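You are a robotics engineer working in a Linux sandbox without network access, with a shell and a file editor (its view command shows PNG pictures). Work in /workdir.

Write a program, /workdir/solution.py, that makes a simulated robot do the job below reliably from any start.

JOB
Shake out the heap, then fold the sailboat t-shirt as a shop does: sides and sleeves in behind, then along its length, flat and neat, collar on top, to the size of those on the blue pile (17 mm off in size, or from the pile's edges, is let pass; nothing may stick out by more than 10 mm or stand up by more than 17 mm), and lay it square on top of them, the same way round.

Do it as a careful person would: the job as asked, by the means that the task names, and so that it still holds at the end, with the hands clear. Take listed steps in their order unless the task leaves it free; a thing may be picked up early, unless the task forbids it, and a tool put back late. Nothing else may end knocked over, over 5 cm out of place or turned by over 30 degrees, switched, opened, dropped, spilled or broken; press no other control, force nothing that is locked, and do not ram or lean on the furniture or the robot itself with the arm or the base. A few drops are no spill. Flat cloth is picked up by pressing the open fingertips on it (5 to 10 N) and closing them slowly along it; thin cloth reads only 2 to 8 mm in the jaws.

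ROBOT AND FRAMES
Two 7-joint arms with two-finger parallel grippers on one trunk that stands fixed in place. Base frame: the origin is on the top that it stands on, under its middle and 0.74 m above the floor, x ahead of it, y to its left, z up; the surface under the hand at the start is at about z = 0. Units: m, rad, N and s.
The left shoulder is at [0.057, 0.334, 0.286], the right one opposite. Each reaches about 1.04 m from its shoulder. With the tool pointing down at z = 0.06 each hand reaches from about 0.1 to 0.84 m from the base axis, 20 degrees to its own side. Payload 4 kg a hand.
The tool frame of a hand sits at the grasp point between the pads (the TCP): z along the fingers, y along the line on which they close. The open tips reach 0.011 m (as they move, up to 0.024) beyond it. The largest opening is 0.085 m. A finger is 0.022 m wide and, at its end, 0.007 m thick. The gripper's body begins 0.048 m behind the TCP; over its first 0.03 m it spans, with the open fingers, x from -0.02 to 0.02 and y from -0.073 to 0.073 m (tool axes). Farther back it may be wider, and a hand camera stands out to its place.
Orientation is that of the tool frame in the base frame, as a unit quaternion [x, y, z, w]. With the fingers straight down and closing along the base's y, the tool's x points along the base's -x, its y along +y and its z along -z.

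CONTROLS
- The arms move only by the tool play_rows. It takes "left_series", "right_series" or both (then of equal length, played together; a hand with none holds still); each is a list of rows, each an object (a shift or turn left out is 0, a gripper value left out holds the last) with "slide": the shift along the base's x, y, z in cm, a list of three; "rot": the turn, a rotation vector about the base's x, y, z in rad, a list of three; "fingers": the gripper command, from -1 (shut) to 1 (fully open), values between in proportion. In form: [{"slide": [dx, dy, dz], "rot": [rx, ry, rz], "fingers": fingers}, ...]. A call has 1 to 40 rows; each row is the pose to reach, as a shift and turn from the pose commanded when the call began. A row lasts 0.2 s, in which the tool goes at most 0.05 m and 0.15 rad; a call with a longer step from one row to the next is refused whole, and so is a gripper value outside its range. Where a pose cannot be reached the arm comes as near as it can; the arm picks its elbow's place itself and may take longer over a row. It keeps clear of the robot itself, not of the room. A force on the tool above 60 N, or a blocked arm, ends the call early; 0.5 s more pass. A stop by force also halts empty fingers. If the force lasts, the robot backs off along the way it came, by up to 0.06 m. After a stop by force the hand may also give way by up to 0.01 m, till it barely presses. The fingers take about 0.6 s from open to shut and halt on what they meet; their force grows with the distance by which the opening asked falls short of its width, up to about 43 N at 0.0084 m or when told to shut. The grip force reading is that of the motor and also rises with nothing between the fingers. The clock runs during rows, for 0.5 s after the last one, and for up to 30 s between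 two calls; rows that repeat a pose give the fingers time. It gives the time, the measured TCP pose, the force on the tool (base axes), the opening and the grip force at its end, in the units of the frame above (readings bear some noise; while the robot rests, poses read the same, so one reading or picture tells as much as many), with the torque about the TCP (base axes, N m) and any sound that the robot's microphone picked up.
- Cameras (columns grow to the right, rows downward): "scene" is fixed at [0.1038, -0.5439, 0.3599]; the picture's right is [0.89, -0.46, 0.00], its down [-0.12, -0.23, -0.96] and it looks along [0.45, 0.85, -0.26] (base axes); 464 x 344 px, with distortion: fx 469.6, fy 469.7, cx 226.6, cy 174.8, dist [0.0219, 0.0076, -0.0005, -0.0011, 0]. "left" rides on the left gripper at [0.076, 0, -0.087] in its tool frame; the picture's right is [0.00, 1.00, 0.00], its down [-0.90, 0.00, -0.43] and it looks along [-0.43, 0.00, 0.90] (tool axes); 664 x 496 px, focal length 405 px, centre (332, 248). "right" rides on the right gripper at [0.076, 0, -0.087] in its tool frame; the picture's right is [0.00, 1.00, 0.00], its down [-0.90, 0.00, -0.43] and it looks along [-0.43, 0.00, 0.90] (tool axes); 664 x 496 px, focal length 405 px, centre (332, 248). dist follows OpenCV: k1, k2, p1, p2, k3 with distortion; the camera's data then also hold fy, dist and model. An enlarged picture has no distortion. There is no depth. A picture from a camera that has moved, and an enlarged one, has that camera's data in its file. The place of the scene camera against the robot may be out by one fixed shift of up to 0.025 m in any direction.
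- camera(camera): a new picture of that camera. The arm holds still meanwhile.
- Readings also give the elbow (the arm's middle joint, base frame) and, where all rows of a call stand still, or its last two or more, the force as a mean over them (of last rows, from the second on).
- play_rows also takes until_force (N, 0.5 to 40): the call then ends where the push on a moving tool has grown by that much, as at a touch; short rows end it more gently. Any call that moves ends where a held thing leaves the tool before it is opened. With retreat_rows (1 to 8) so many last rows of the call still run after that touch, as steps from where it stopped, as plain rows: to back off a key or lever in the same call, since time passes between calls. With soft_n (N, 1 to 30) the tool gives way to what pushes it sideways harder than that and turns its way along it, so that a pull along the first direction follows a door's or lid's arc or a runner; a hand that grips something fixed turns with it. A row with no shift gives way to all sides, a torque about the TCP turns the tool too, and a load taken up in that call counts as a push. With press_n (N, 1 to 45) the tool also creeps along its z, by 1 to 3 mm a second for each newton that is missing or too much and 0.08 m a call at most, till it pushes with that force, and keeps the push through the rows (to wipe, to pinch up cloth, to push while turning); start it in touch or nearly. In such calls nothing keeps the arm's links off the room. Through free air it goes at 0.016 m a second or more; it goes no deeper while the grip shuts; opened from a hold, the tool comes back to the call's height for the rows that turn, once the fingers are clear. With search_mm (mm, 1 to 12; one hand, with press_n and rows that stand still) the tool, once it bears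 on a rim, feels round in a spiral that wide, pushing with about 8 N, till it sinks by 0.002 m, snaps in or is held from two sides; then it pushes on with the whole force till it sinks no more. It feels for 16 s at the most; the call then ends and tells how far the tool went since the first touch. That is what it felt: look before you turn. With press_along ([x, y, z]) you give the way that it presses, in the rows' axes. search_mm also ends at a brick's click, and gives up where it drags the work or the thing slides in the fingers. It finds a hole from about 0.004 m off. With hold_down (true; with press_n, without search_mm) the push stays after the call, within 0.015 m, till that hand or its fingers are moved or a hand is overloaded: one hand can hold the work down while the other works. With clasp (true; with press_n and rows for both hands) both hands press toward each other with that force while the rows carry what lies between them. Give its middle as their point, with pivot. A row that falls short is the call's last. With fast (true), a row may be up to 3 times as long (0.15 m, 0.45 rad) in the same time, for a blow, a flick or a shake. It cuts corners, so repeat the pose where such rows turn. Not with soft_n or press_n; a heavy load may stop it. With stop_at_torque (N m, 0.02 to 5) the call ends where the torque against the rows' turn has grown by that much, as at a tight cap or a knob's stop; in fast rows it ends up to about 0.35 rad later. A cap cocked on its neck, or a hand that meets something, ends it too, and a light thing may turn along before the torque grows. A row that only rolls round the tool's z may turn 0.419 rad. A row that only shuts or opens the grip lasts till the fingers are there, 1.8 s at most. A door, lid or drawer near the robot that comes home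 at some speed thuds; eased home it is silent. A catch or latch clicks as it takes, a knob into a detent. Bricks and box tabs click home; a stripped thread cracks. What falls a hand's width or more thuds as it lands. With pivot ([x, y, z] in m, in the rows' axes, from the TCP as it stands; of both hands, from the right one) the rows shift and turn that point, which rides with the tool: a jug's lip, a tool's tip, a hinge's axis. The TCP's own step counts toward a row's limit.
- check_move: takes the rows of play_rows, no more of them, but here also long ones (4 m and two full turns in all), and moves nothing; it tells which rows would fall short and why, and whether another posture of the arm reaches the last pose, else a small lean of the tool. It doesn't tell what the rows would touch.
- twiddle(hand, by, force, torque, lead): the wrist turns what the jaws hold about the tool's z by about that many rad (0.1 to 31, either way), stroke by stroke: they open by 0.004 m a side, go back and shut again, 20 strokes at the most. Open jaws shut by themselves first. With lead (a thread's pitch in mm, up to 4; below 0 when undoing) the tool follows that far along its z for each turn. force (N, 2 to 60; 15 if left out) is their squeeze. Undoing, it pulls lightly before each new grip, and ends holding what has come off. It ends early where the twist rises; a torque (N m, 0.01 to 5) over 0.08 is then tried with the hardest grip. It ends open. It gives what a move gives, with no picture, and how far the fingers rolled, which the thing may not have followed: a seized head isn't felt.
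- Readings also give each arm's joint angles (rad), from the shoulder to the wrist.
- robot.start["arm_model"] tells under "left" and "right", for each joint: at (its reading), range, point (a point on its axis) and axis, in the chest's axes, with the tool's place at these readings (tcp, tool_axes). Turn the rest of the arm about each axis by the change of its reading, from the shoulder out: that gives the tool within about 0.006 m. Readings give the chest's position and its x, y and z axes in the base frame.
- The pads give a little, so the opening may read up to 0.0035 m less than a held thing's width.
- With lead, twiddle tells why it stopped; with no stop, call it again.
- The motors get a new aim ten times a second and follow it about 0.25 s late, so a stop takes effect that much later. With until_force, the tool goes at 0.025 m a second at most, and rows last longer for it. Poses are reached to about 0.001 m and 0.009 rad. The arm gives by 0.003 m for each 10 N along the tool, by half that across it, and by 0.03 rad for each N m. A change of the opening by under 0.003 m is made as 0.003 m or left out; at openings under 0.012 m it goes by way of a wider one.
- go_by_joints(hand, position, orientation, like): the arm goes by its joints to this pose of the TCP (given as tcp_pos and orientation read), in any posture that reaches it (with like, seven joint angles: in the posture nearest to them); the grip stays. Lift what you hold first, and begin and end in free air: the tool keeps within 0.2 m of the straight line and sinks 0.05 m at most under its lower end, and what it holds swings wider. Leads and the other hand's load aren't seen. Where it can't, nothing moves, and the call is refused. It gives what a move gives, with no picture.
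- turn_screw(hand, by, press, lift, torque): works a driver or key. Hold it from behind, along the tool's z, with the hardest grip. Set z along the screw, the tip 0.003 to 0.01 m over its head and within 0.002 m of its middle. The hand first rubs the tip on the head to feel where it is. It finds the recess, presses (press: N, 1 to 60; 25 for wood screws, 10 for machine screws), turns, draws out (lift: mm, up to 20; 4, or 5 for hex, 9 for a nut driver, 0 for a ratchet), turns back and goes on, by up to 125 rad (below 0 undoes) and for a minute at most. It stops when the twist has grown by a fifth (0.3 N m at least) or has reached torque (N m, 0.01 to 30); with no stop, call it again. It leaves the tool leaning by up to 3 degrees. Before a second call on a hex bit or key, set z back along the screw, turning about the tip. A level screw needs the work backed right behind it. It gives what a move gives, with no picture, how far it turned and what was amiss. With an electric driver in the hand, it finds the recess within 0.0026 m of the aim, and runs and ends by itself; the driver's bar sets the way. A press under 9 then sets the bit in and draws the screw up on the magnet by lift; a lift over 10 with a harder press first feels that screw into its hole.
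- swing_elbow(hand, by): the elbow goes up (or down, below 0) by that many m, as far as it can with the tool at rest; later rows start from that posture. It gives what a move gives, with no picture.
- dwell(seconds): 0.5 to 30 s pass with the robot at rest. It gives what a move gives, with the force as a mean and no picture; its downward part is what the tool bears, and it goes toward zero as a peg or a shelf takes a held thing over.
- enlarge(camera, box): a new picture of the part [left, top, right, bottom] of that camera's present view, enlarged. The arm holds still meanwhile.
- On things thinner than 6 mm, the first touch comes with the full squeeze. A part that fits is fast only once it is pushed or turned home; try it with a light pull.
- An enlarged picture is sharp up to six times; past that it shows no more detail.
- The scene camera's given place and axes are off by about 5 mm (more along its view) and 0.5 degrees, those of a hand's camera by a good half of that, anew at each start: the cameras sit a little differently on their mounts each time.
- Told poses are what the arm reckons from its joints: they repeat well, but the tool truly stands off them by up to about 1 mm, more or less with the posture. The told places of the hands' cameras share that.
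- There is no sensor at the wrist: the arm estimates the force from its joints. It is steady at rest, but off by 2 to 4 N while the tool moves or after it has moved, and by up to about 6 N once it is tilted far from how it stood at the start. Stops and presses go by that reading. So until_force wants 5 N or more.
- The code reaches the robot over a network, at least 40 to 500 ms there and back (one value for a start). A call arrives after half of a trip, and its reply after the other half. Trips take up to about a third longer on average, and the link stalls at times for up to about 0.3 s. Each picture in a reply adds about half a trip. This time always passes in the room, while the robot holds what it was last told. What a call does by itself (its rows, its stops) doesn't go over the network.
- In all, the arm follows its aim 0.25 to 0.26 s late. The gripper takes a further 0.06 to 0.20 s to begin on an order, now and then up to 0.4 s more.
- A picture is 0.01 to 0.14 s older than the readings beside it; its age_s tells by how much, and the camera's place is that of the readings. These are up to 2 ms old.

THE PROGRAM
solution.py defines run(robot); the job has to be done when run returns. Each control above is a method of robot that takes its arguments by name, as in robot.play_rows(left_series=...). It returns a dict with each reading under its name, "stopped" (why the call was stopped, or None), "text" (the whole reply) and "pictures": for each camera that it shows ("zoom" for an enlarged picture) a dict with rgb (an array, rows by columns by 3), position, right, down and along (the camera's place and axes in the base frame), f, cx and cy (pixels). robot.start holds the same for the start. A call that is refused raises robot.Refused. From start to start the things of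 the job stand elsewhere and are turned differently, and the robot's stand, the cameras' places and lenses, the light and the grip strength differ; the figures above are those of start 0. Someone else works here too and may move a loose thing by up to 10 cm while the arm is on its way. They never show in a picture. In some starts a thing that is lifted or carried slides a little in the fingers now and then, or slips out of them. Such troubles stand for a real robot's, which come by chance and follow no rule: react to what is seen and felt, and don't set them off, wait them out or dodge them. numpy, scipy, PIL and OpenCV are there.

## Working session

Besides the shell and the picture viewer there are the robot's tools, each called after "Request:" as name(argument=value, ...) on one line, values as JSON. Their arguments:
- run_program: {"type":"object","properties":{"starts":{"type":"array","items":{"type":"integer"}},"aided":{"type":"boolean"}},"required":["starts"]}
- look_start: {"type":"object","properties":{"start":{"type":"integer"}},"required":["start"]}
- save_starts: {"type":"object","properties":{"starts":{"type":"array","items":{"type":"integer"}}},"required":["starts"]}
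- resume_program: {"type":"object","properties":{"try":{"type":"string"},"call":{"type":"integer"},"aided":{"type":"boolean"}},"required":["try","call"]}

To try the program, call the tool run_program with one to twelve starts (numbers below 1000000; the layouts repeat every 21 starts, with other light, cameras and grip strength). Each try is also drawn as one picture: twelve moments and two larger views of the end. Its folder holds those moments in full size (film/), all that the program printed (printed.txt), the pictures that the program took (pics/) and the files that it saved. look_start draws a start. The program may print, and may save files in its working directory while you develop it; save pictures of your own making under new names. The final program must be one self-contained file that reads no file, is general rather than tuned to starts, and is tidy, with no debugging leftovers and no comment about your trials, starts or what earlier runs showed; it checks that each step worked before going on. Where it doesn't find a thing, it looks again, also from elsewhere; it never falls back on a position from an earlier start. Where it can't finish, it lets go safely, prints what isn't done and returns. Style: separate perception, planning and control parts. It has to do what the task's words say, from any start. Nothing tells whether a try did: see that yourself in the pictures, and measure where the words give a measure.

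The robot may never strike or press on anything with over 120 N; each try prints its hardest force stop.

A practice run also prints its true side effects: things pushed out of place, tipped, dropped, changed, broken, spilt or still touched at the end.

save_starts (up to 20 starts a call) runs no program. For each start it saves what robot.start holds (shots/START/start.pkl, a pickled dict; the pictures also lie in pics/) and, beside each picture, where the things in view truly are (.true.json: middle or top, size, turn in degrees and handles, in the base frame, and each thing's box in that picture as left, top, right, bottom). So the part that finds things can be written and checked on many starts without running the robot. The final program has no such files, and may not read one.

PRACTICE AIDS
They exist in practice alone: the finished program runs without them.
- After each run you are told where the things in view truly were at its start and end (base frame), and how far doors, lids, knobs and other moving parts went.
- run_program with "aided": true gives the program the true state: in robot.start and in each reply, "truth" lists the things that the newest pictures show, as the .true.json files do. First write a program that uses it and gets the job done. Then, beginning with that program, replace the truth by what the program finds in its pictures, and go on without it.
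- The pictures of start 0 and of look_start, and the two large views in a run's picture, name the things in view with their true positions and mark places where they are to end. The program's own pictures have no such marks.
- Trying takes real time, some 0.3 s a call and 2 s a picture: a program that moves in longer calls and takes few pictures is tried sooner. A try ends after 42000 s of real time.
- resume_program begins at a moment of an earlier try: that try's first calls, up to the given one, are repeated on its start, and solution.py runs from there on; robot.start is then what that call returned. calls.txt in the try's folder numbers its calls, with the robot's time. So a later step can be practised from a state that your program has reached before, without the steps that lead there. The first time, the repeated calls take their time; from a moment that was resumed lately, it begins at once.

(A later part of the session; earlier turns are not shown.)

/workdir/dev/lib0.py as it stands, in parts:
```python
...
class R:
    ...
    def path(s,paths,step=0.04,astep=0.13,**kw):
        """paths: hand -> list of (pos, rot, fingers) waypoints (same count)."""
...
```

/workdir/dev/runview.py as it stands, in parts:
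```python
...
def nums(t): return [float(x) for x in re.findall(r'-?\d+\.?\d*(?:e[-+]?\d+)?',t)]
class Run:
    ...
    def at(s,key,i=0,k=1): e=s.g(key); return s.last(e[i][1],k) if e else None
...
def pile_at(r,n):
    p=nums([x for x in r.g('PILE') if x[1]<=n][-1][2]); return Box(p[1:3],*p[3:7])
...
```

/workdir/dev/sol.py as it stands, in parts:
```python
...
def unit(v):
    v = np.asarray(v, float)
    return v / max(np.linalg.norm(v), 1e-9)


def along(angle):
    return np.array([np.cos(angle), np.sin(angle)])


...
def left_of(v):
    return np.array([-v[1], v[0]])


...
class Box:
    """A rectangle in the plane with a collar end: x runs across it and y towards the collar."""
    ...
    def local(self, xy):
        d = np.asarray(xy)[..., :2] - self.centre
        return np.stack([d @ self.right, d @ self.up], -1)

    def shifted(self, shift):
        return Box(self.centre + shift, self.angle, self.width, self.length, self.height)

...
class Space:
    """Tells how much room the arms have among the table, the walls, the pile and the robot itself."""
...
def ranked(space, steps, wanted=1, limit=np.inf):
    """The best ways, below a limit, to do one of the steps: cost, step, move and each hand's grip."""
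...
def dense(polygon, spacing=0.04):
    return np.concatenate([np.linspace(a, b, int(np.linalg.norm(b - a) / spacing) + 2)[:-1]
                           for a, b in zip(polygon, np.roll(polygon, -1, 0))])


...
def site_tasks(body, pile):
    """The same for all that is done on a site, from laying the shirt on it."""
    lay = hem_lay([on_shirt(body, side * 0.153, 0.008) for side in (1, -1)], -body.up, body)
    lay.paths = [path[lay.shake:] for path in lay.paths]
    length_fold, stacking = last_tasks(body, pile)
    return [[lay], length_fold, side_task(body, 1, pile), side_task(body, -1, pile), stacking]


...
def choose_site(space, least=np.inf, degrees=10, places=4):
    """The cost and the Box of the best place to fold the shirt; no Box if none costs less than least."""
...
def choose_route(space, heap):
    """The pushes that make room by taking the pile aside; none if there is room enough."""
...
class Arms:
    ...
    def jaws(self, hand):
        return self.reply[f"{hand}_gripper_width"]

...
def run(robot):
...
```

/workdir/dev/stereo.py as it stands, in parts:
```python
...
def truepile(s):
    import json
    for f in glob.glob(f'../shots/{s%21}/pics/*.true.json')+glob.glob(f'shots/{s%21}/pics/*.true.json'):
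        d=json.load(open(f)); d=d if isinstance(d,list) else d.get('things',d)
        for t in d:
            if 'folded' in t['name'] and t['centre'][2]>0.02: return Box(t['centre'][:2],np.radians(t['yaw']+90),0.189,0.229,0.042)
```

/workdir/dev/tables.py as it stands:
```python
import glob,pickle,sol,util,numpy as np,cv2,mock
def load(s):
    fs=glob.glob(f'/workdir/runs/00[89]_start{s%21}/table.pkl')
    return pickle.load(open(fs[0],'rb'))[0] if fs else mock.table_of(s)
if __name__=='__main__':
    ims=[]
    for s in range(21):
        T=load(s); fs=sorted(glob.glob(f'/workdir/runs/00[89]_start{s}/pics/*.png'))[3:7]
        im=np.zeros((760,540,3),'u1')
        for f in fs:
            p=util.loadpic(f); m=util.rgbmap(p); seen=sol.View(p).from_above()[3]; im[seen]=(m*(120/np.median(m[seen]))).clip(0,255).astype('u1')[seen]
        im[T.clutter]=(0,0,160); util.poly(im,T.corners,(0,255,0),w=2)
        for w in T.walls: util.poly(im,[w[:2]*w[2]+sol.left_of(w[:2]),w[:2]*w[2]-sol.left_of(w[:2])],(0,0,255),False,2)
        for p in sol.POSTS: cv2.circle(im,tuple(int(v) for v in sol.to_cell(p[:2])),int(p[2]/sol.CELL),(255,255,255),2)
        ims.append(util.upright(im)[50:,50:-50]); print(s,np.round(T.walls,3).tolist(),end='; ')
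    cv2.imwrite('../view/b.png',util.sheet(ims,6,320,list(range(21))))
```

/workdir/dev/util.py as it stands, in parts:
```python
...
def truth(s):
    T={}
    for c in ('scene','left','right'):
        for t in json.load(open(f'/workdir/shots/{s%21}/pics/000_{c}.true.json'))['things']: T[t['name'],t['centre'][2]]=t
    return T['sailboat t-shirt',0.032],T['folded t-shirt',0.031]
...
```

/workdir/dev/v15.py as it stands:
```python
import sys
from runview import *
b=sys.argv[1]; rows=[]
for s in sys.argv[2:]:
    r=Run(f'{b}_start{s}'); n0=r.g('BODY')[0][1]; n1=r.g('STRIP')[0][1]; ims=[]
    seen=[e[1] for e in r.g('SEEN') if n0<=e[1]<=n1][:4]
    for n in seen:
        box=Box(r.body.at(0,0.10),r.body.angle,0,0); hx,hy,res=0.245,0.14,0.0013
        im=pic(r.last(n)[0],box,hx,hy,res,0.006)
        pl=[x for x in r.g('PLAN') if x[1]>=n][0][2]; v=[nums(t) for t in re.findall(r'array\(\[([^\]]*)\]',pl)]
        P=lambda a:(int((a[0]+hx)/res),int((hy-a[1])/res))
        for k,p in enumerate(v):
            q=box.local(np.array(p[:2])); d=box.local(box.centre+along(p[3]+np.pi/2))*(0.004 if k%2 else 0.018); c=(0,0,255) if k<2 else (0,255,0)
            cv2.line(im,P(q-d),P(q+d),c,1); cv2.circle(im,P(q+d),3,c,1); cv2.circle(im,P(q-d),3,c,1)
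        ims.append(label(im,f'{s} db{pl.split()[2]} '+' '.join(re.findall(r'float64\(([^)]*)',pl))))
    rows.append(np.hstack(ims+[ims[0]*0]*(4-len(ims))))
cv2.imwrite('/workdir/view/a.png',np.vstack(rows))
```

View /workdir/runs/026_start523/film.png

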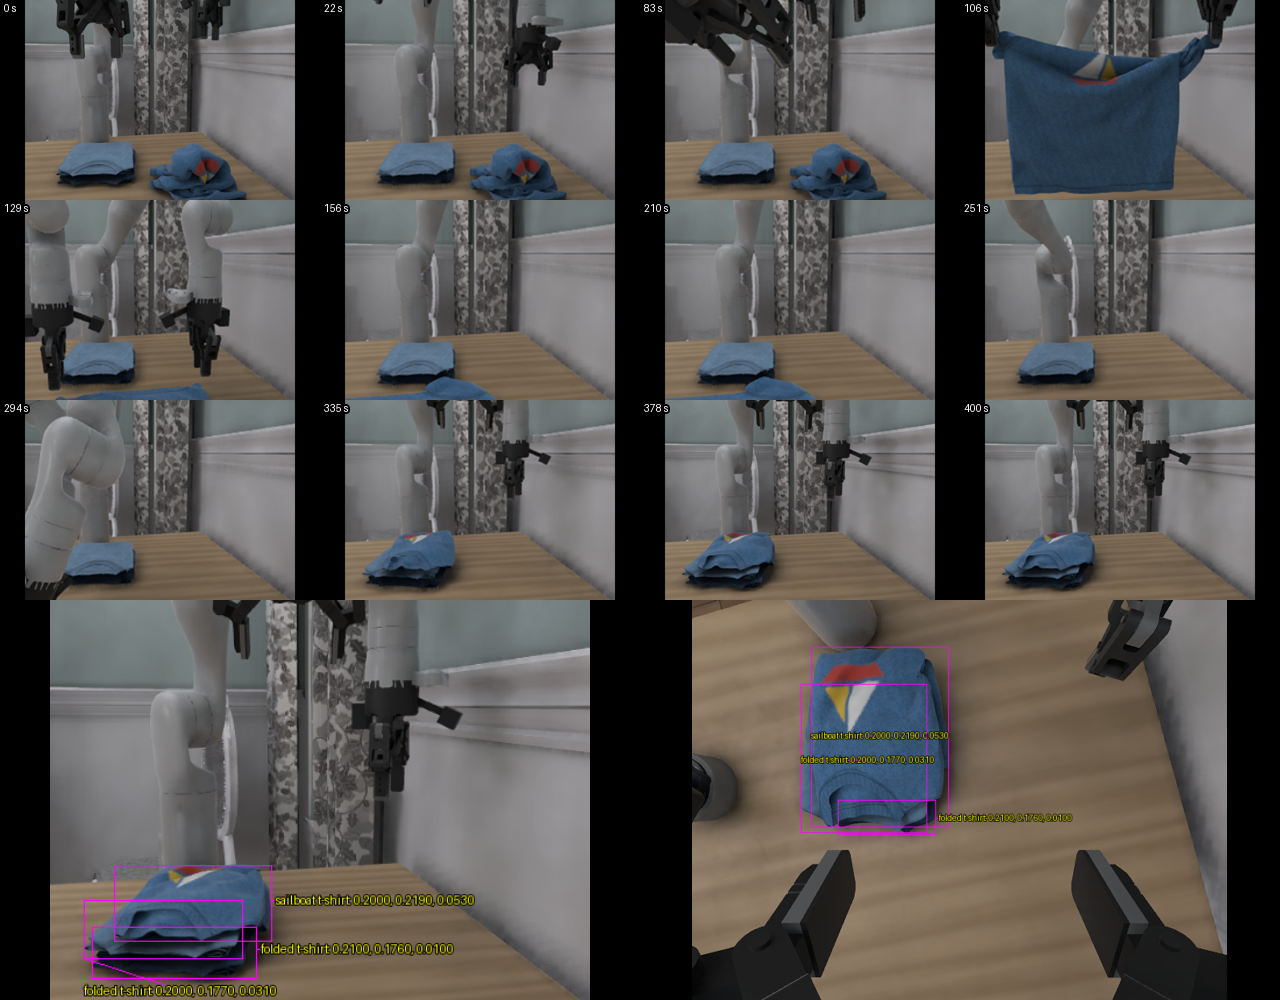

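```bash
cd /workdir/dev; cat > t51.py <<'E'
import sys
from runview import *
for d in sorted(sum((glob.glob(f'/workdir/runs/{b}_start*') for b in sys.argv[1:]),[])):
    try: r=Run(os.path.basename(d))
    except Exception: continue
    if not r.g('STACK'): continue
    n=r.g('STACK')[0][1]; held=[e for e in r.g('HELD') if e[1]<n][-1]; pl=[e for e in r.g('PLAN') if e[1]<n][-1]; pile=pile_at(r,n)
    l=[l for l in r.L if l.startswith(f'#{held[1]} ')][0]; F=[np.array(nums(t)) for t in re.findall(r'F=\[([^\]]*)\]',l)]
    v=[np.array(nums(t)) for t in re.findall(r'array\(\[([^\]]*)\]',pl[2])]
    st=nums(r.g('STACK')[0][2].split("['")[0])[1:5]
    t=''
    for p,f in zip((v[1],v[3]),F):
        q=pile.local(p[:2]); t+=' | x%4.0f y%4.0f side %5.2f fwd %5.2f Fz %5.1f Fup %5.1f'%(*(1000*q),p[4:]@along(p[3]),p[4:]@along(p[3]+np.pi/2),f[2],f[:2]@pile.up)
    print(r.name[1:3],r.start,'L%-2d h%.0f db%-2s'%(r.start%21,1000*pile.height,pl[2].split()[2]),t,'off %3.0f %3.0f'%(500*(st[0]-st[1]),500*(st[2]-st[3])))
E
./py t51.py 024 025 026
```

```text
24 465 L3  h42 db9   off  12   4
24 468 L6  h43 db9   off  14   0
24 469 L7  h35 db6   off   3  -5
24 470 L8  h35 db0   off  -2   4
24 473 L11 h50 db2   off  -2  -4
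24 475 L13 h38 db0   off   9   7
24 479 L17 h33 db0   off -11   6
24 480 L18 h45 db9   off   5  -2
24 501 L18 h35 db0   off  -2   0
25 504 L0  h40 db0   | x -67 y -95 side  0.04 fwd  0.24 Fz   3.8 Fup   0.4 | x  66 y -95 side  0.21 fwd  0.13 Fz   1.1 Fup   0.3 off   2   4
25 505 L1  h38 db2   | x -66 y -97 side  0.03 fwd  0.27 Fz   4.3 Fup   1.6 | x  66 y -96 side  0.26 fwd  0.37 Fz   4.8 Fup   1.9 off   6   2
25 506 L2  h45 db0   | x -66 y -94 side  0.09 fwd  0.50 Fz  -0.1 Fup   0.6 | x  66 y -94 side -0.24 fwd  0.44 Fz  -0.4 Fup   1.3 off   2   6
25 507 L3  h33 db0   | x -66 y -95 side -0.08 fwd  0.39 Fz  13.4 Fup   6.7 | x  66 y -95 side  0.10 fwd -0.03 Fz   5.6 Fup   3.4 off   3   8
25 508 L4  h39 db0   | x -67 y -86 side  0.06 fwd  0.53 Fz   8.6 Fup   4.1 | x  66 y -87 side -0.30 fwd  0.17 Fz   3.3 Fup   0.8 off  -0  19
25 509 L5  h41 db2   | x  66 y -95 side -0.11 fwd -0.59 Fz   1.5 Fup   0.5 | x -66 y -98 side -0.08 fwd  0.39 Fz   0.6 Fup  -0.6 off   5  -2
25 510 L6  h36 db9   | x -66 y -92 side  0.36 fwd  0.25 Fz   9.1 Fup   0.8 | x  66 y -94 side -0.38 fwd  0.33 Fz   8.6 Fup   3.8 off   8   5
25 511 L7  h40 db2   | x  66 y -96 side -0.08 fwd -0.39 Fz   6.7 Fup   3.3 | x -67 y -96 side -0.21 fwd -0.19 Fz   1.6 Fup   0.4 off  -2   3
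25 512 L8  h39 db0   | x  65 y -94 side  0.08 fwd  0.39 Fz   5.9 Fup   5.0 | x -67 y -95 side  0.07 fwd -0.45 Fz   4.4 Fup   3.2 off  -8   2
25 513 L9  h34 db0   | x -66 y -97 side -0.19 fwd  0.23 Fz  11.5 Fup   3.7 | x  66 y -95 side  0.09 fwd  0.44 Fz   7.4 Fup  -1.1 off   2  -6
25 514 L10 h33 db0   | x  66 y -95 side  0.08 fwd -0.28 Fz  10.9 Fup   5.9 | x -66 y -96 side  0.01 fwd  0.00 Fz   7.2 Fup   2.9 off   8   6
25 515 L11 h34 db2   | x -66 y -96 side -0.25 fwd  0.20 Fz  17.6 Fup  -2.6 | x  66 y -97 side  0.15 fwd  0.15 Fz   4.3 Fup  -1.8 off  -0  -3
26 516 L12 h39 db0   | x -65 y -92 side -0.08 fwd  0.39 Fz   1.5 Fup   1.5 | x  67 y -91 side  0.46 fwd -0.12 Fz   4.6 Fup   1.1 off   8   7
26 517 L13 h39 db0   | x -66 y -77 side  0.12 fwd  0.38 Fz  -0.5 Fup   2.5 | x  65 y -79 side -0.20 fwd -0.01 Fz   1.8 Fup   0.4 off  12  16
26 518 L14 h46 db2   | x -66 y -85 side -0.08 fwd  0.39 Fz  -0.6 Fup  -0.4 | x  66 y -88 side  0.20 fwd -0.10 Fz   0.2 Fup  -1.5 off  -1   8
26 519 L15 h35 db0   | x -65 y -95 side -0.08 fwd  0.39 Fz   5.8 Fup   3.3 | x  66 y -93 side  0.09 fwd -0.03 Fz   3.1 Fup   3.9 off   1  -4
26 520 L16 h34 db0   | x  65 y -96 side -0.08 fwd -0.39 Fz   3.3 Fup   3.0 | x -67 y -97 side -0.09 fwd -0.01 Fz   5.6 Fup   4.0 off  -4  14
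26 521 L17 h36 db0   | x  67 y -95 side  0.46 fwd -0.13 Fz   3.7 Fup   0.6 | x -65 y -93 side -0.07 fwd  0.19 Fz   4.0 Fup   1.6 off   4   0
26 522 L18 h40 db0   | x -66 y -96 side -0.08 fwd  0.39 Fz   5.1 Fup   3.7 | x  66 y -94 side  0.05 fwd  0.45 Fz   0.5 Fup   2.2 off   7  -2
26 523 L19 h33 db12  | x -66 y -93 side  0.41 fwd  0.25 Fz  21.5 Fup -11.9 | x  67 y -94 side -0.08 fwd -0.45 Fz   3.6 Fup  -0.2 off -13   2
26 524 L20 h39 db4   | x  67 y -95 side  0.25 fwd  0.54 Fz   1.5 Fup  -1.9 | x -66 y -95 side  0.02 fwd  0.26 Fz   3.1 Fup   3.3 off  -0  -2
26 525 L0  h38 db0   | x -67 y -96 side  0.04 fwd  0.23 Fz   6.0 Fup   2.4 | x  66 y -93 side  0.23 fwd  0.12 Fz   4.0 Fup   0.2 off  18   2
26 526 L1  h39 db7   | x -66 y -83 side -0.28 fwd  0.37 Fz   3.5 Fup   2.9 | x  66 y -85 side  0.03 fwd -0.01 Fz   1.8 Fup   3.7 off  -3  10
26 527 L2  h34 db0   | x -66 y -92 side  0.09 fwd  0.51 Fz  11.9 Fup   4.8 | x  66 y -92 side -0.25 fwd  0.44 Fz   8.0 Fup   5.0 off  14  10
```

```bash
cd /workdir/dev; cat > t52.py <<'E'
import sys,pickle
from runview import *
import tables
rows=[]
for d in sorted(sum((glob.glob(f'/workdir/runs/{b}_start*') for b in sys.argv[1:]),[])):
    try: r=Run(os.path.basename(d))
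    except Exception: continue
    if not r.g('STRIP'): continue
    n0=r.g('BODY')[0][1]; n1=r.g('STRIP')[0][1]; body=r.body; pile=pile_at(r,n0)
    ev=[e for e in r.ev if n0<=e[1]<=n1]; seen=None; k=0; slid=0; tries=0; last=None
    for e in ev:
        if e[0]=='SEEN': seen=e[1]
        if e[0]=='PLAN': pl=e; tries+=1; before=seen if seen else n0
        if e[0]=='JAWS': jaws=nums(e[2])
        if e[0]=='SLID': w=nums(e[2]); body=Box(body.at(w[1],w[2]),body.angle+w[3],body.width,body.length); slid=w[1]; tries=0; last=None
        if e[0]=='EDGE' and last is None:
            last=e; v=nums(e[2]); side=v[0]; re_=np.array(v[3:10]); P=[np.array(nums(t)) for t in re.findall(r'array\(\[([^\]]*)\]',pl[2])]
            if len(P)<4: continue
            arms=sorted([(P[0],P[1],jaws[0:2],'l'),(P[2],P[3],jaws[2:4],'r')],key=lambda a:body.local(a[0][:2])[1]); o=dict(run=r.name[1:3],start=r.start,k=k,side=side,slid=slid,tries=tries,re=re_)
            t=''
            for name,(a,b,j,h),got in zip(('hem','slv'),arms,(re_[0],re_[4:6].mean())):
                cl=along(a[3]+np.pi/2); cl*=np.sign(cl@body.right*side); skew=np.arcsin(cl@body.up)
                g=a[:2]-0.018*cl; x0,y0=body.local(g); x1,y1=body.local(b[:2]); mid=side*(x0+x1)/2
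                o[name]=dict(x0=side*x0,y0=y0,mid=mid,got=got,skew=skew,lean0=a[4:]@body.up,lean1=-side*b[4:]@body.right,lean1y=b[4:]@body.up,jaw=j[0],f=j[1])
                t+=' | x0 %3.0f mid %3.0f got %3.0f d %3.0f sk %4.1f ly %4.1f end %4.1f %4.1f j %3.1f/%2.0f'%(1000*side*x0,1000*mid,1000*got,1000*(got-mid),skew,a[4:]@body.up,-side*b[4:]@body.right,b[4:]@body.up,*j)
            print(r.name[1:3],r.start,'L%-2d'%(r.start%21),k,'s' if slid else ' ',tries,t); rows.append(o); k+=1
pickle.dump(rows,open('/tmp/sides.pkl','wb'))
E
./py t52.py 022 023 024 025 026 > /tmp/sides.txt; grep -E '^2[56]' /tmp/sides.txt | sort -k4,4 -s
```

```text
25 504 L0  0   1  | x0 136 mid  81 got  78 d  -3 sk -0.0 ly  0.5 end  0.4  0.0 j 2.4/30 | x0 174 mid  88 got  86 d  -2 sk  0.0 ly  0.0 end  0.4  0.0 j 3.2/23
25 505 L1  0   1  | x0 134 mid  80 got  84 d   4 sk  0.6 ly  0.4 end  0.4  0.0 j 2.3/44 | x0 171 mid  88 got  87 d  -1 sk -0.0 ly -0.2 end  0.4  0.0 j 2.7/20
25 506 L2  0   1  | x0 140 mid  81 got  77 d  -4 sk -0.0 ly  0.0 end  0.0  0.0 j 3.2/ 6 | x0 169 mid  89 got  87 d  -2 sk  0.0 ly  0.0 end  0.4 -0.0 j 2.4/22
25 507 L3  0   1  | x0 134 mid  81 got  81 d   0 sk  0.0 ly -0.1 end  0.4  0.0 j 2.8/35 | x0 180 mid  89 got  90 d   2 sk  0.0 ly  0.0 end  0.4  0.0 j 3.1/35
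25 508 L4  0   1  | x0 137 mid  81 got  84 d   3 sk  0.0 ly -0.2 end  0.4  0.0 j 2.3/15 | x0 215 mid  89 got  96 d   6 sk -0.0 ly  0.0 end  0.4  0.0 j 2.3/ 7
25 509 L5  0   1  | x0 137 mid  80 got  84 d   4 sk  0.0 ly  0.2 end  0.4  0.0 j 2.5/39 | x0 174 mid  93 got  85 d  -8 sk  0.6 ly  0.0 end  0.2 -0.0 j 4.0/39
25 510 L6  0   1  | x0 137 mid  81 got  83 d   2 sk -0.6 ly -0.4 end  0.2 -0.3 j 2.0/32 | x0 173 mid  94 got  90 d  -4 sk  0.6 ly  0.2 end  0.2 -0.0 j 3.6/ 6
25 511 L7  0   2  | x0 122 mid  81 got  94 d  13 sk  0.0 ly  0.0 end  0.4  0.2 j 2.5/41 | x0 151 mid  89 got  92 d   3 sk  0.0 ly  0.0 end  0.4  0.0 j 2.8/41
25 512 L8  0   2  | x0 123 mid  80 got  88 d   8 sk  0.0 ly  0.0 end  0.4  0.2 j 2.9/31 | x0 169 mid  88 got  91 d   3 sk  0.0 ly  0.0 end  0.4 -0.0 j 4.9/ 7
25 513 L9  0   1  | x0 132 mid  80 got  80 d   0 sk -0.0 ly  0.3 end  0.4  0.0 j 2.5/31 | x0 201 mid  87 got  96 d   9 sk -0.0 ly  0.0 end  0.4  0.0 j 2.5/16
26 525 L0  0   1  | x0 137 mid  81 got  69 d -12 sk  0.0 ly  0.5 end  0.4  0.0 j 3.1/19 | x0 187 mid  86 got  82 d  -4 sk -0.0 ly  0.0 end  0.4  0.0 j 3.1/25
26 526 L1  0   1  | x0 111 mid  81 got  68 d -13 sk  0.6 ly  0.4 end  0.4 -0.0 j 2.8/34 | x0 163 mid  86 got  81 d  -5 sk -0.0 ly  0.0 end  0.4 -0.0 j 4.0/40
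26 527 L2  0   1  | x0 133 mid  81 got  71 d -10 sk  0.6 ly  0.2 end  0.4  0.0 j 2.5/33 | x0 178 mid  87 got  85 d  -1 sk -0.0 ly  0.0 end  0.4  0.0 j 3.1/33
25 504 L0  1   1  | x0 137 mid  81 got  85 d   4 sk  0.0 ly  0.0 end  0.1  0.3 j 3.2/ 5 | x0 166 mid  91 got  88 d  -3 sk -0.0 ly -0.0 end  0.4 -0.0 j 3.2/ 7
25 505 L1  1 s 1  | x0 137 mid  75 got  80 d   5 sk -0.6 ly -0.2 end  0.1  0.2 j 2.3/ 8 | x0 197 mid  91 got  88 d  -3 sk  0.6 ly  0.2 end  0.2 -0.0 j 3.2/17
25 506 L2  1   1  | x0 136 mid  84 got  91 d   7 sk  0.6 ly  0.2 end  0.4  0.0 j 2.4/ 8 | x0 170 mid  90 got  92 d   2 sk -0.0 ly  0.0 end  0.4  0.0 j 4.1/22
25 507 L3  1   1  | x0 139 mid  80 got  84 d   4 sk -0.0 ly  0.0 end  0.3 -0.2 j 2.8/ 5 | x0 177 mid  87 got  87 d  -0 sk -0.0 ly  0.0 end  0.4 -0.0 j 2.8/32
25 508 L4  1 s 1  | x0 139 mid  75 got  80 d   5 sk  0.0 ly  0.0 end  0.0 -0.1 j 3.1/30 | x0 206 mid  82 got  86 d   4 sk  0.0 ly  0.0 end  0.4 -0.0 j 4.4/ 4
25 509 L5  1 s 1  | x0 138 mid  76 got  79 d   3 sk  0.0 ly  0.1 end  0.4  0.2 j 2.5/20 | x0 195 mid  92 got  80 d -12 sk -0.6 ly -0.5 end  0.3  0.2 j 2.8/18
25 510 L6  1   1  | x0 137 mid  75 got  77 d   2 sk  0.6 ly  0.4 end  0.4 -0.0 j 2.0/38 | x0 166 mid  87 got  84 d  -3 sk -0.0 ly  0.0 end  0.4 -0.0 j 3.6/39
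25 511 L7  1   1  | x0 133 mid  72 got  78 d   6 sk -0.0 ly  0.0 end  0.4 -0.0 j 2.8/12 | x0 184 mid  85 got  84 d  -1 sk -0.0 ly  0.0 end  0.4 -0.0 j 6.7/ 5
25 512 L8  1   1  | x0 138 mid  74 got  81 d   7 sk -0.0 ly  0.0 end  0.4  0.0 j 2.9/31 | x0 172 mid  90 got  80 d -10 sk  0.6 ly  0.0 end  0.4  0.0 j 4.3/20
25 513 L9  1   1  | x0 138 mid  77 got  69 d  -8 sk  0.0 ly  0.0 end  0.4  0.4 j 2.9/34 | x0 169 mid  83 got  81 d  -2 sk  0.0 ly  0.0 end  0.4 -0.0 j 2.5/42
26 525 L0  1   1  | x0 138 mid  86 got  80 d  -6 sk -0.0 ly  0.0 end  0.1  0.3 j 2.9/18 | x0 202 mid  92 got  82 d -10 sk  0.6 ly  0.5 end  0.4 -0.0 j 2.4/24
26 526 L1  1 s 1  | x0 128 mid  87 got  86 d  -1 sk  0.0 ly  0.0 end  0.0 -0.0 j 2.4/41 | x0 192 mid  85 got  82 d  -3 sk  0.6 ly  0.2 end  0.2 -0.0 j 2.8/41
26 527 L2  1   1  | x0 136 mid  90 got  95 d   5 sk -0.0 ly  0.0 end  0.3  0.2 j 2.8/11 | x0 175 mid  89 got  92 d   3 sk  0.0 ly  0.0 end  0.4 -0.0 j 3.6/11
25 514 L10 0   1  | x0 134 mid  79 got  83 d   4 sk  0.0 ly  0.1 end  0.5  0.4 j 3.5/ 7 | x0 167 mid  87 got  83 d  -4 sk  0.0 ly  0.0 end  0.2  0.1 j 4.4/28
25 515 L11 0   1  | x0 134 mid  81 got  88 d   7 sk -0.0 ly  0.0 end  0.0 -0.1 j 3.2/ 2 | x0 175 mid  89 got  90 d   1 sk -0.0 ly  0.0 end  0.4  0.0 j 3.2/20
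26 516 L12 0   1  | x0 140 mid  81 got  83 d   2 sk -0.0 ly  0.2 end  0.4 -0.0 j 2.8/ 7 | x0 175 mid  87 got  82 d  -5 sk  0.0 ly  0.0 end  0.4 -0.0 j 3.5/28
26 517 L13 0   1  | x0 137 mid  80 got  81 d   1 sk  0.0 ly  0.6 end  0.4 -0.0 j 3.0/34 | x0 176 mid  86 got  85 d  -0 sk -0.0 ly  0.1 end  0.4 -0.0 j 2.2/33
26 518 L14 0   1  | x0 140 mid  81 got  89 d   8 sk  0.0 ly  0.0 end  0.0  0.0 j 2.0/29 | x0 180 mid  86 got  90 d   4 sk  0.0 ly  0.0 end  0.4  0.0 j 2.0/30
26 519 L15 0   1  | x0 136 mid  80 got  79 d  -1 sk -0.0 ly  0.0 end  0.4  0.0 j 4.0/ 5 | x0 217 mid  86 got  88 d   2 sk -0.0 ly  0.0 end  0.4  0.0 j 2.4/38
26 520 L16 0   1  | x0 137 mid  81 got  81 d   0 sk -0.0 ly  0.1 end  0.2  0.3 j 2.7/30 | x0 167 mid  92 got  80 d -12 sk -0.6 ly -0.5 end  0.4  0.0 j 7.6/ 4
26 521 L17 0   1  | x0 138 mid  81 got  87 d   6 sk -0.0 ly  0.1 end  0.4  0.2 j 2.4/12 | x0 193 mid  86 got  94 d   8 sk -0.0 ly  0.0 end  0.2 -0.0 j 3.3/25
26 522 L18 0   1  | x0 134 mid  80 got  84 d   4 sk  0.0 ly  0.2 end  0.4 -0.0 j 2.8/19 | x0 173 mid  85 got  82 d  -3 sk -0.0 ly  0.0 end  0.4 -0.0 j 4.5/ 6
26 523 L19 0   1  | x0 140 mid  81 got  90 d   9 sk  0.0 ly  0.1 end  0.4  0.2 j 2.4/21 | x0 190 mid  91 got  95 d   4 sk  0.6 ly  0.2 end  0.3  0.2 j 2.0/25
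26 524 L20 0   1  | x0 134 mid  80 got  88 d   8 sk -0.0 ly  0.2 end  0.4  0.0 j 2.3/42 | x0 177 mid  91 got  92 d   1 sk  0.6 ly  0.0 end  0.2  0.1 j 3.6/10
25 514 L10 1   1  | x0 139 mid  78 got  76 d  -2 sk -0.0 ly  0.2 end  0.4  0.0 j 3.3/28 | x0 186 mid  97 got  80 d -16 sk -0.6 ly -0.3 end  0.4  0.0 j 5.9/ 2
25 515 L11 1 s 1  | x0 135 mid  75 got  73 d  -2 sk  0.0 ly -0.2 end  0.3  0.2 j 3.2/ 8 | x0 206 mid  86 got  82 d  -4 sk  0.0 ly  0.0 end  0.4  0.0 j 4.0/21
26 516 L12 1   1  | x0 137 mid  78 got  80 d   2 sk  0.0 ly  0.0 end  0.1 -0.3 j 2.8/12 | x0 169 mid  88 got  88 d  -1 sk -0.0 ly  0.0 end  0.4  0.0 j 2.4/14
26 517 L13 1 s 1  | x0 134 mid  74 got  72 d  -2 sk  0.0 ly  0.0 end  0.0 -0.0 j 4.1/ 4 | x0 186 mid  83 got  82 d  -0 sk  0.0 ly  0.0 end  0.4 -0.0 j 3.3/34
26 518 L14 1   1  | x0 139 mid  74 got  70 d  -4 sk  0.0 ly  0.6 end  0.4 -0.0 j 4.0/ 3 | x0 173 mid  88 got  78 d -10 sk  0.6 ly  0.2 end  0.4 -0.0 j 4.0/31
26 519 L15 1   1  | x0 138 mid  79 got  76 d  -3 sk  0.0 ly  0.0 end  0.3 -0.2 j 3.2/42 | x0 173 mid  83 got  82 d  -1 sk  0.0 ly  0.0 end  0.4 -0.0 j 2.4/43
26 520 L16 1 s 1  | x0 136 mid  80 got  79 d  -1 sk -0.0 ly  0.2 end  0.5  0.2 j 3.2/ 5 | x0 185 mid  95 got  81 d -14 sk  0.6 ly  0.5 end  0.2 -0.1 j 4.3/ 9
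26 521 L17 1   1  | x0 133 mid  75 got  83 d   8 sk  0.0 ly  0.1 end  0.4  0.2 j 2.4/26 | x0 176 mid  84 got  79 d  -5 sk -0.6 ly -0.3 end  0.4 -0.0 j 4.4/ 6
26 522 L18 1   1  | x0 139 mid  78 got  79 d   1 sk -0.0 ly  0.0 end  0.4  0.4 j 2.8/11 | x0 175 mid  89 got  90 d   1 sk  0.0 ly  0.0 end  0.4  0.0 j 2.5/ 8
26 523 L19 1   1  | x0 134 mid  74 got  75 d   1 sk -0.0 ly  0.1 end  0.4  0.2 j 2.4/41 | x0 170 mid  84 got  53 d -31 sk  0.6 ly  0.5 end  0.4 -0.0 j 5.6/ 5
26 524 L20 1 s 1  | x0 140 mid  72 got  70 d  -2 sk  0.0 ly  0.1 end  0.4  0.2 j 2.3/42 | x0 208 mid  84 got  64 d -20 sk  0.6 ly  0.4 end  0.2  0.0 j 2.3/18
```

```bash
cd /workdir/dev; cat > t53.py <<'E'
import pickle,numpy as np
R=pickle.load(open('/tmp/sides.pkl','rb')); print(len(R))
for name in('slv','hem'):
    G={}
    for r in R:
        a=r[name]; key=(round(a['skew']/0.6),int(abs(a['lean0'])>0.28),r['k']>0)
        G.setdefault(key,[]).append(1000*(a['got']-a['mid']))
    for k in sorted(G): v=np.array(G[k]); print(name,k,len(v),'%.1f %.1f'%(v.mean(),v.std()),np.sort(v).round().astype(int) if len(v)<16 else '')
for r in R:
    a=r['slv']
    if abs(a['skew'])>0.3: print(r['run'],r['start'],'L%d'%(r['start']%21),r['k'],'x0 %.0f sk %.1f ly %.2f end %.2f j %.1f/%.0f d %.0f'%(1000*a['x0'],a['skew'],a['lean0'],a['lean1'],a['jaw'],a['f'],1000*(a['got']-a['mid'])),(1000*r['re']).round())
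E
./py t53.py; ./py v15.py 026 523 524 520 518
```

```text
118
slv (-1, 0, False) 1 -9.6 0.0 [-10]
slv (-1, 0, True) 2 -11.4 4.6 [-16  -7]
slv (-1, 1, False) 1 -11.7 0.0 [-12]
slv (-1, 1, True) 4 -9.5 3.4 [-14 -12  -7  -5]
slv (0, 0, False) 48 -0.1 4.6 
slv (0, 0, True) 37 -0.3 3.6 
slv (0, 1, False) 2 -4.0 6.7 [-11   3]
slv (0, 1, True) 1 -1.6 0.0 [-2]
slv (1, 0, False) 6 -3.8 4.6 [-9 -8 -6 -4  1  4]
slv (1, 0, True) 9 -6.5 2.7 [-10 -10  -9  -8  -7  -5  -4  -3  -3]
slv (1, 1, False) 1 -2.0 0.0 [-2]
slv (1, 1, True) 6 -16.6 8.6 [-31 -20 -20 -14 -10  -4]
hem (-1, 0, False) 1 10.6 0.0 [11]
hem (-1, 0, True) 3 11.2 7.3 [ 5  7 21]
hem (-1, 1, False) 1 2.3 0.0 [2]
hem (0, 0, False) 38 3.6 4.0 
hem (0, 0, True) 48 3.1 4.6 
hem (0, 1, False) 13 -1.5 5.0 [-12  -8  -6  -3  -3  -2   0   0   0   0   1   5   8]
hem (0, 1, True) 4 2.6 4.5 [-4  1  7  7]
hem (1, 0, False) 1 -9.7 0.0 [-10]
hem (1, 0, True) 1 7.4 0.0 [7]
hem (1, 1, False) 5 -1.7 8.7 [-13 -12   4   6   6]
hem (1, 1, True) 3 -7.1 6.7 [-13 -10   2]
22 400 L1 1 x0 170 sk 0.6 ly 0.28 end 0.26 j 2.3/44 d -7 [92. 93. 93. 93. 92. 94. 95.]
22 404 L5 0 x0 137 sk 0.6 ly 0.50 end 0.40 j 2.9/31 d -2 [81. 83. 85. 85. 88. 95. 98.]
22 404 L5 1 x0 188 sk 0.6 ly 0.46 end 0.27 j 4.5/5 d -20 [79. 79. 77. 76. 75. 77. 80.]
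22 405 L6 1 x0 179 sk -0.6 ly -0.46 end 0.40 j 4.3/25 d -14 [75. 84. 84. 81. 78. 76. 87.]
22 416 L17 1 x0 197 sk -0.6 ly -0.28 end 0.45 j 2.9/22 d -7 [78. 80. 81. 81. 82. 86. 87.]
22 418 L19 1 x0 165 sk 0.6 ly 0.09 end 0.40 j 5.5/8 d -4 [84. 87. 90. 91. 91. 93. 98.]
22 419 L20 0 x0 188 sk 0.6 ly 0.00 end 0.24 j 5.9/2 d -6 [77. 82. 85. 85. 87. 89. 89.]
22 419 L20 1 x0 196 sk 0.6 ly 0.40 end 0.20 j 2.4/18 d -4 [78. 82. 87. 88. 88. 91. 91.]
23 438 L18 1 x0 179 sk 0.6 ly 0.15 end 0.40 j 2.9/20 d -8 [89. 90. 88. 88. 87. 89. 91.]
23 442 L1 1 x0 180 sk 0.6 ly 0.19 end 0.20 j 2.4/31 d -9 [76. 82. 82. 81. 83. 85. 91.]
23 447 L6 0 x0 206 sk -0.6 ly -0.28 end 0.40 j 3.5/25 d -10 [86. 82. 81. 83. 83. 84. 84.]
23 447 L6 1 x0 167 sk 0.6 ly 0.09 end 0.20 j 2.4/34 d -5 [83. 85. 89. 90. 90. 93. 91.]
24 468 L6 1 x0 161 sk -0.6 ly -0.50 end 0.40 j 3.6/31 d -7 [88. 91. 91. 92. 89. 86. 79.]
24 479 L17 0 x0 179 sk 0.6 ly 0.25 end 0.23 j 4.3/6 d -9 [85. 86. 86. 85. 85. 85. 89.]
25 505 L1 1 x0 197 sk 0.6 ly 0.15 end 0.20 j 3.2/17 d -3 [80. 81. 81. 86. 87. 89. 94.]
25 509 L5 0 x0 174 sk 0.6 ly 0.00 end 0.20 j 4.0/39 d -8 [84. 85. 85. 85. 84. 86. 88.]
25 509 L5 1 x0 195 sk -0.6 ly -0.50 end 0.28 j 2.8/18 d -12 [79. 81. 81. 82. 81. 79. 75.]
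25 510 L6 0 x0 173 sk 0.6 ly 0.25 end 0.20 j 3.6/6 d -4 [83. 89. 90. 89. 89. 90. 92.]
25 512 L8 1 x0 172 sk 0.6 ly 0.00 end 0.40 j 4.3/20 d -10 [81. 80. 80. 81. 80. 80. 81.]
25 514 L10 1 x0 186 sk -0.6 ly -0.28 end 0.40 j 5.9/2 d -16 [76. 77. 79. 80. 81. 80. 78.]
26 518 L14 1 x0 173 sk 0.6 ly 0.19 end 0.40 j 4.0/31 d -10 [70. 73. 75. 77. 77. 79. 83.]
26 520 L16 0 x0 167 sk -0.6 ly -0.50 end 0.40 j 7.6/4 d -12 [81. 83. 83. 82. 81. 79. 82.]
26 520 L16 1 x0 185 sk 0.6 ly 0.50 end 0.21 j 4.3/9 d -14 [79. 81. 81. 82. 81. 81. 86.]
26 521 L17 1 x0 176 sk -0.6 ly -0.34 end 0.40 j 4.4/6 d -5 [83. 82. 80. 80. 79. 79. 79.]
26 523 L19 0 x0 190 sk 0.6 ly 0.15 end 0.27 j 2.0/25 d 4 [90. 93. 93. 94. 94. 96. 96.]
26 523 L19 1 x0 170 sk 0.6 ly 0.50 end 0.40 j 5.6/5 d -31 [75. 73. 69. 62. 53. 53. 59.]
26 524 L20 0 x0 177 sk 0.6 ly 0.00 end 0.25 j 3.6/10 d 1 [88. 90. 91. 92. 92. 92. 94.]
26 524 L20 1 x0 208 sk 0.6 ly 0.37 end 0.20 j 2.3/18 d -20 [70. 67. 65. 62. 64. 63. 63.]
26 525 L0 1 x0 202 sk 0.6 ly 0.49 end 0.40 j 2.4/24 d -10 [80. 84. 87. 85. 83. 81. 80.]
26 526 L1 1 x0 192 sk 0.6 ly 0.19 end 0.20 j 2.8/41 d -3 [86. 86. 85. 83. 82. 82. 85.]
```

View /workdir/view/a.png

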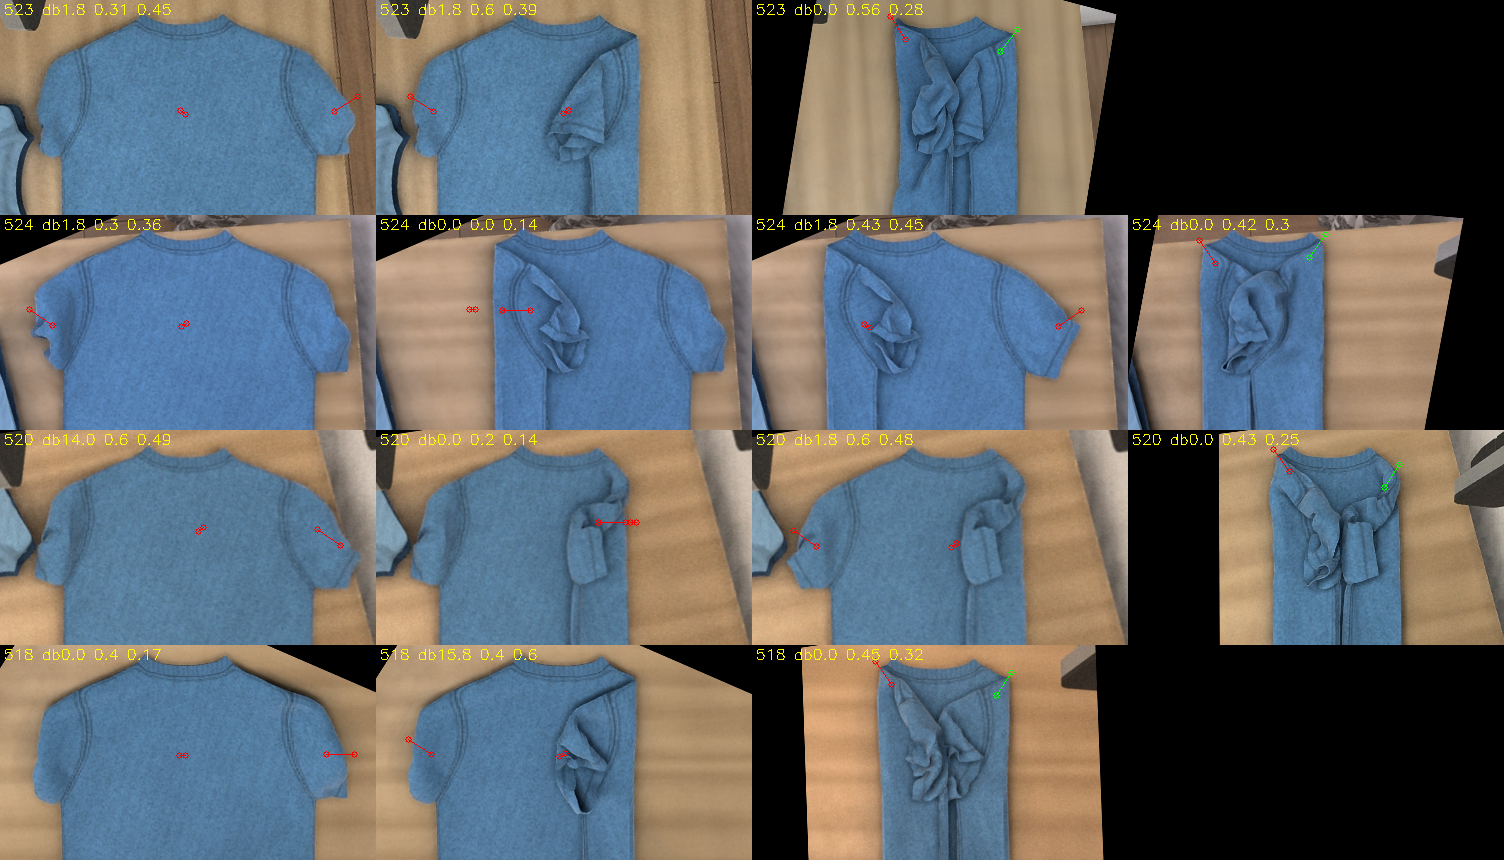

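```bash
cd /workdir/dev; cp -r ../src ../src_v12; cat tables.py; cat py; cat > t54.py <<'E'
import sys,time,pickle,os,tables,util,numpy as np
import sol
from sol import *
from runview import truepile
def setup(L):
    sp=Space(); sp.table=tables.load(L); p=truepile(L); sp.pile=Box(p.centre,p.angle,0.19,0.23,0.038)
    shirt,_=util.truth(L); c=np.array(shirt['own_corners'])[:,:2]; u=unit(c[2]-c[3]); mid=(c[2]+c[3])/2
    return sp,dense(np.array([c[2]+0.012*u,mid+0.095*left_of(u)-0.02*u,c[3]-0.022*u,mid-0.095*left_of(u)-0.02*u]),0.01)
def describe(sp,site):
    t=''
    for name,steps in zip(('lay','len','R','L','stk'),site_tasks(site,sp.pile)):
        c,st,mv,gr=ranked(sp,list(steps))[0]
        t+=f' {name} {c:.1f}'
        if name in 'RL':
            h=max(gr,key=lambda h:site.local(gr[h].place)[1]); t+='(x%.0f sk%.1f ln%.1f)'%(1000*abs(site.local(gr[h].place)[0]),np.arcsin(gr[h].outward@site.up),np.linalg.norm(mv[h][0,4:]))
    return t
if __name__=='__main__':
  for L in map(int,sys.argv[2:]):
    t=time.process_time(); sp,heap=setup(L); home=sp.pile
    route=choose_route(sp,heap); t1=time.process_time()-t; sp.pile=home.shifted(sum(route,np.zeros(2))); c,site=choose_site(sp)
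    print(f'L{L} cpu {t1:.0f}+{time.process_time()-t-t1:.0f} push',home.local(sp.pile.centre).round(2),len(route),f'cost {c:.1f} site',site.centre.round(2),round(np.degrees(site.angle)),describe(sp,site),flush=True)
    pickle.dump((route,site),open(f'/tmp/site_{sys.argv[1]}_{L}.pkl','wb'))
E
cat > t55.py <<'E'
from t54 import *
import cProfile,pstats
sp,heap=setup(19)
cProfile.run('choose_site(sp)','/tmp/prof'); pstats.Stats('/tmp/prof').sort_stats('tottime').print_stats(18)
E
./py t55.py 2>&1 | tail -26 | cut -c1-150
```

```text
import glob,pickle,sol,util,numpy as np,cv2,mock
def load(s):
    fs=glob.glob(f'/workdir/runs/00[89]_start{s%21}/table.pkl')
    return pickle.load(open(fs[0],'rb'))[0] if fs else mock.table_of(s)
if __name__=='__main__':
    ims=[]
    for s in range(21):
        T=load(s); fs=sorted(glob.glob(f'/workdir/runs/00[89]_start{s}/pics/*.png'))[3:7]
        im=np.zeros((760,540,3),'u1')
        for f in fs:
            p=util.loadpic(f); m=util.rgbmap(p); seen=sol.View(p).from_above()[3]; im[seen]=(m*(120/np.median(m[seen]))).clip(0,255).astype('u1')[seen]
        im[T.clutter]=(0,0,160); util.poly(im,T.corners,(0,255,0),w=2)
        for w in T.walls: util.poly(im,[w[:2]*w[2]+sol.left_of(w[:2]),w[:2]*w[2]-sol.left_of(w[:2])],(0,0,255),False,2)
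        for p in sol.POSTS: cv2.circle(im,tuple(int(v) for v in sol.to_cell(p[:2])),int(p[2]/sol.CELL),(255,255,255),2)
        ims.append(util.upright(im)[50:,50:-50]); print(s,np.round(T.walls,3).tolist(),end='; ')
    cv2.imwrite('../view/b.png',util.sheet(ims,6,320,list(range(21))))
#!/bin/bash
cd /workdir/dev; OMP_NUM_THREADS=1 PYTHONPATH=.:$PYTHONPATH exec python "$@"
         2960074 function calls in 51.809 seconds

   Ordered by: internal time
   List reduced from 206 to 18 due to restriction <18>

   ncalls  tottime  percall  cumtime  percall filename:lineno(function)
   180427   15.387    0.000   15.387    0.000 {method 'reduce' of 'numpy.ufunc' objects}
     2525    6.719    0.003   14.337    0.006 /workdir/dev/sol.py:641(arm_gap)
     5045    4.409    0.001    4.409    0.001 {built-in method numpy._core._multiarray_umath.c_einsum}
     5045    2.966    0.001   25.377    0.005 /workdir/dev/sol.py:681(room)
     3957    2.690    0.001   43.675    0.011 /workdir/dev/sol.py:709(leaned)
     6539    2.384    0.000    6.619    0.001 /workdir/dev/sol.py:110(__init__)
     5153    1.767    0.000    3.391    0.001 /workdir/dev/sol.py:308(inside)
     6539    1.168    0.000    1.615    0.000 /workdir/dev/sol.py:89(tool_frames)
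     5559    1.102    0.000    1.342    0.000 /workdir/dev/sol.py:325(local)
     5045    1.093    0.000    6.223    0.001 /workdir/dev/sol.py:143(balls)
     5153    0.614    0.000    4.026    0.001 /workdir/dev/sol.py:336(distance)
     5153    0.470    0.000    0.641    0.000 /workdir/dev/sol.py:677(from_walls)
      108    0.443    0.004    2.822    0.026 /workdir/dev/sol.py:1200(clearance)
```

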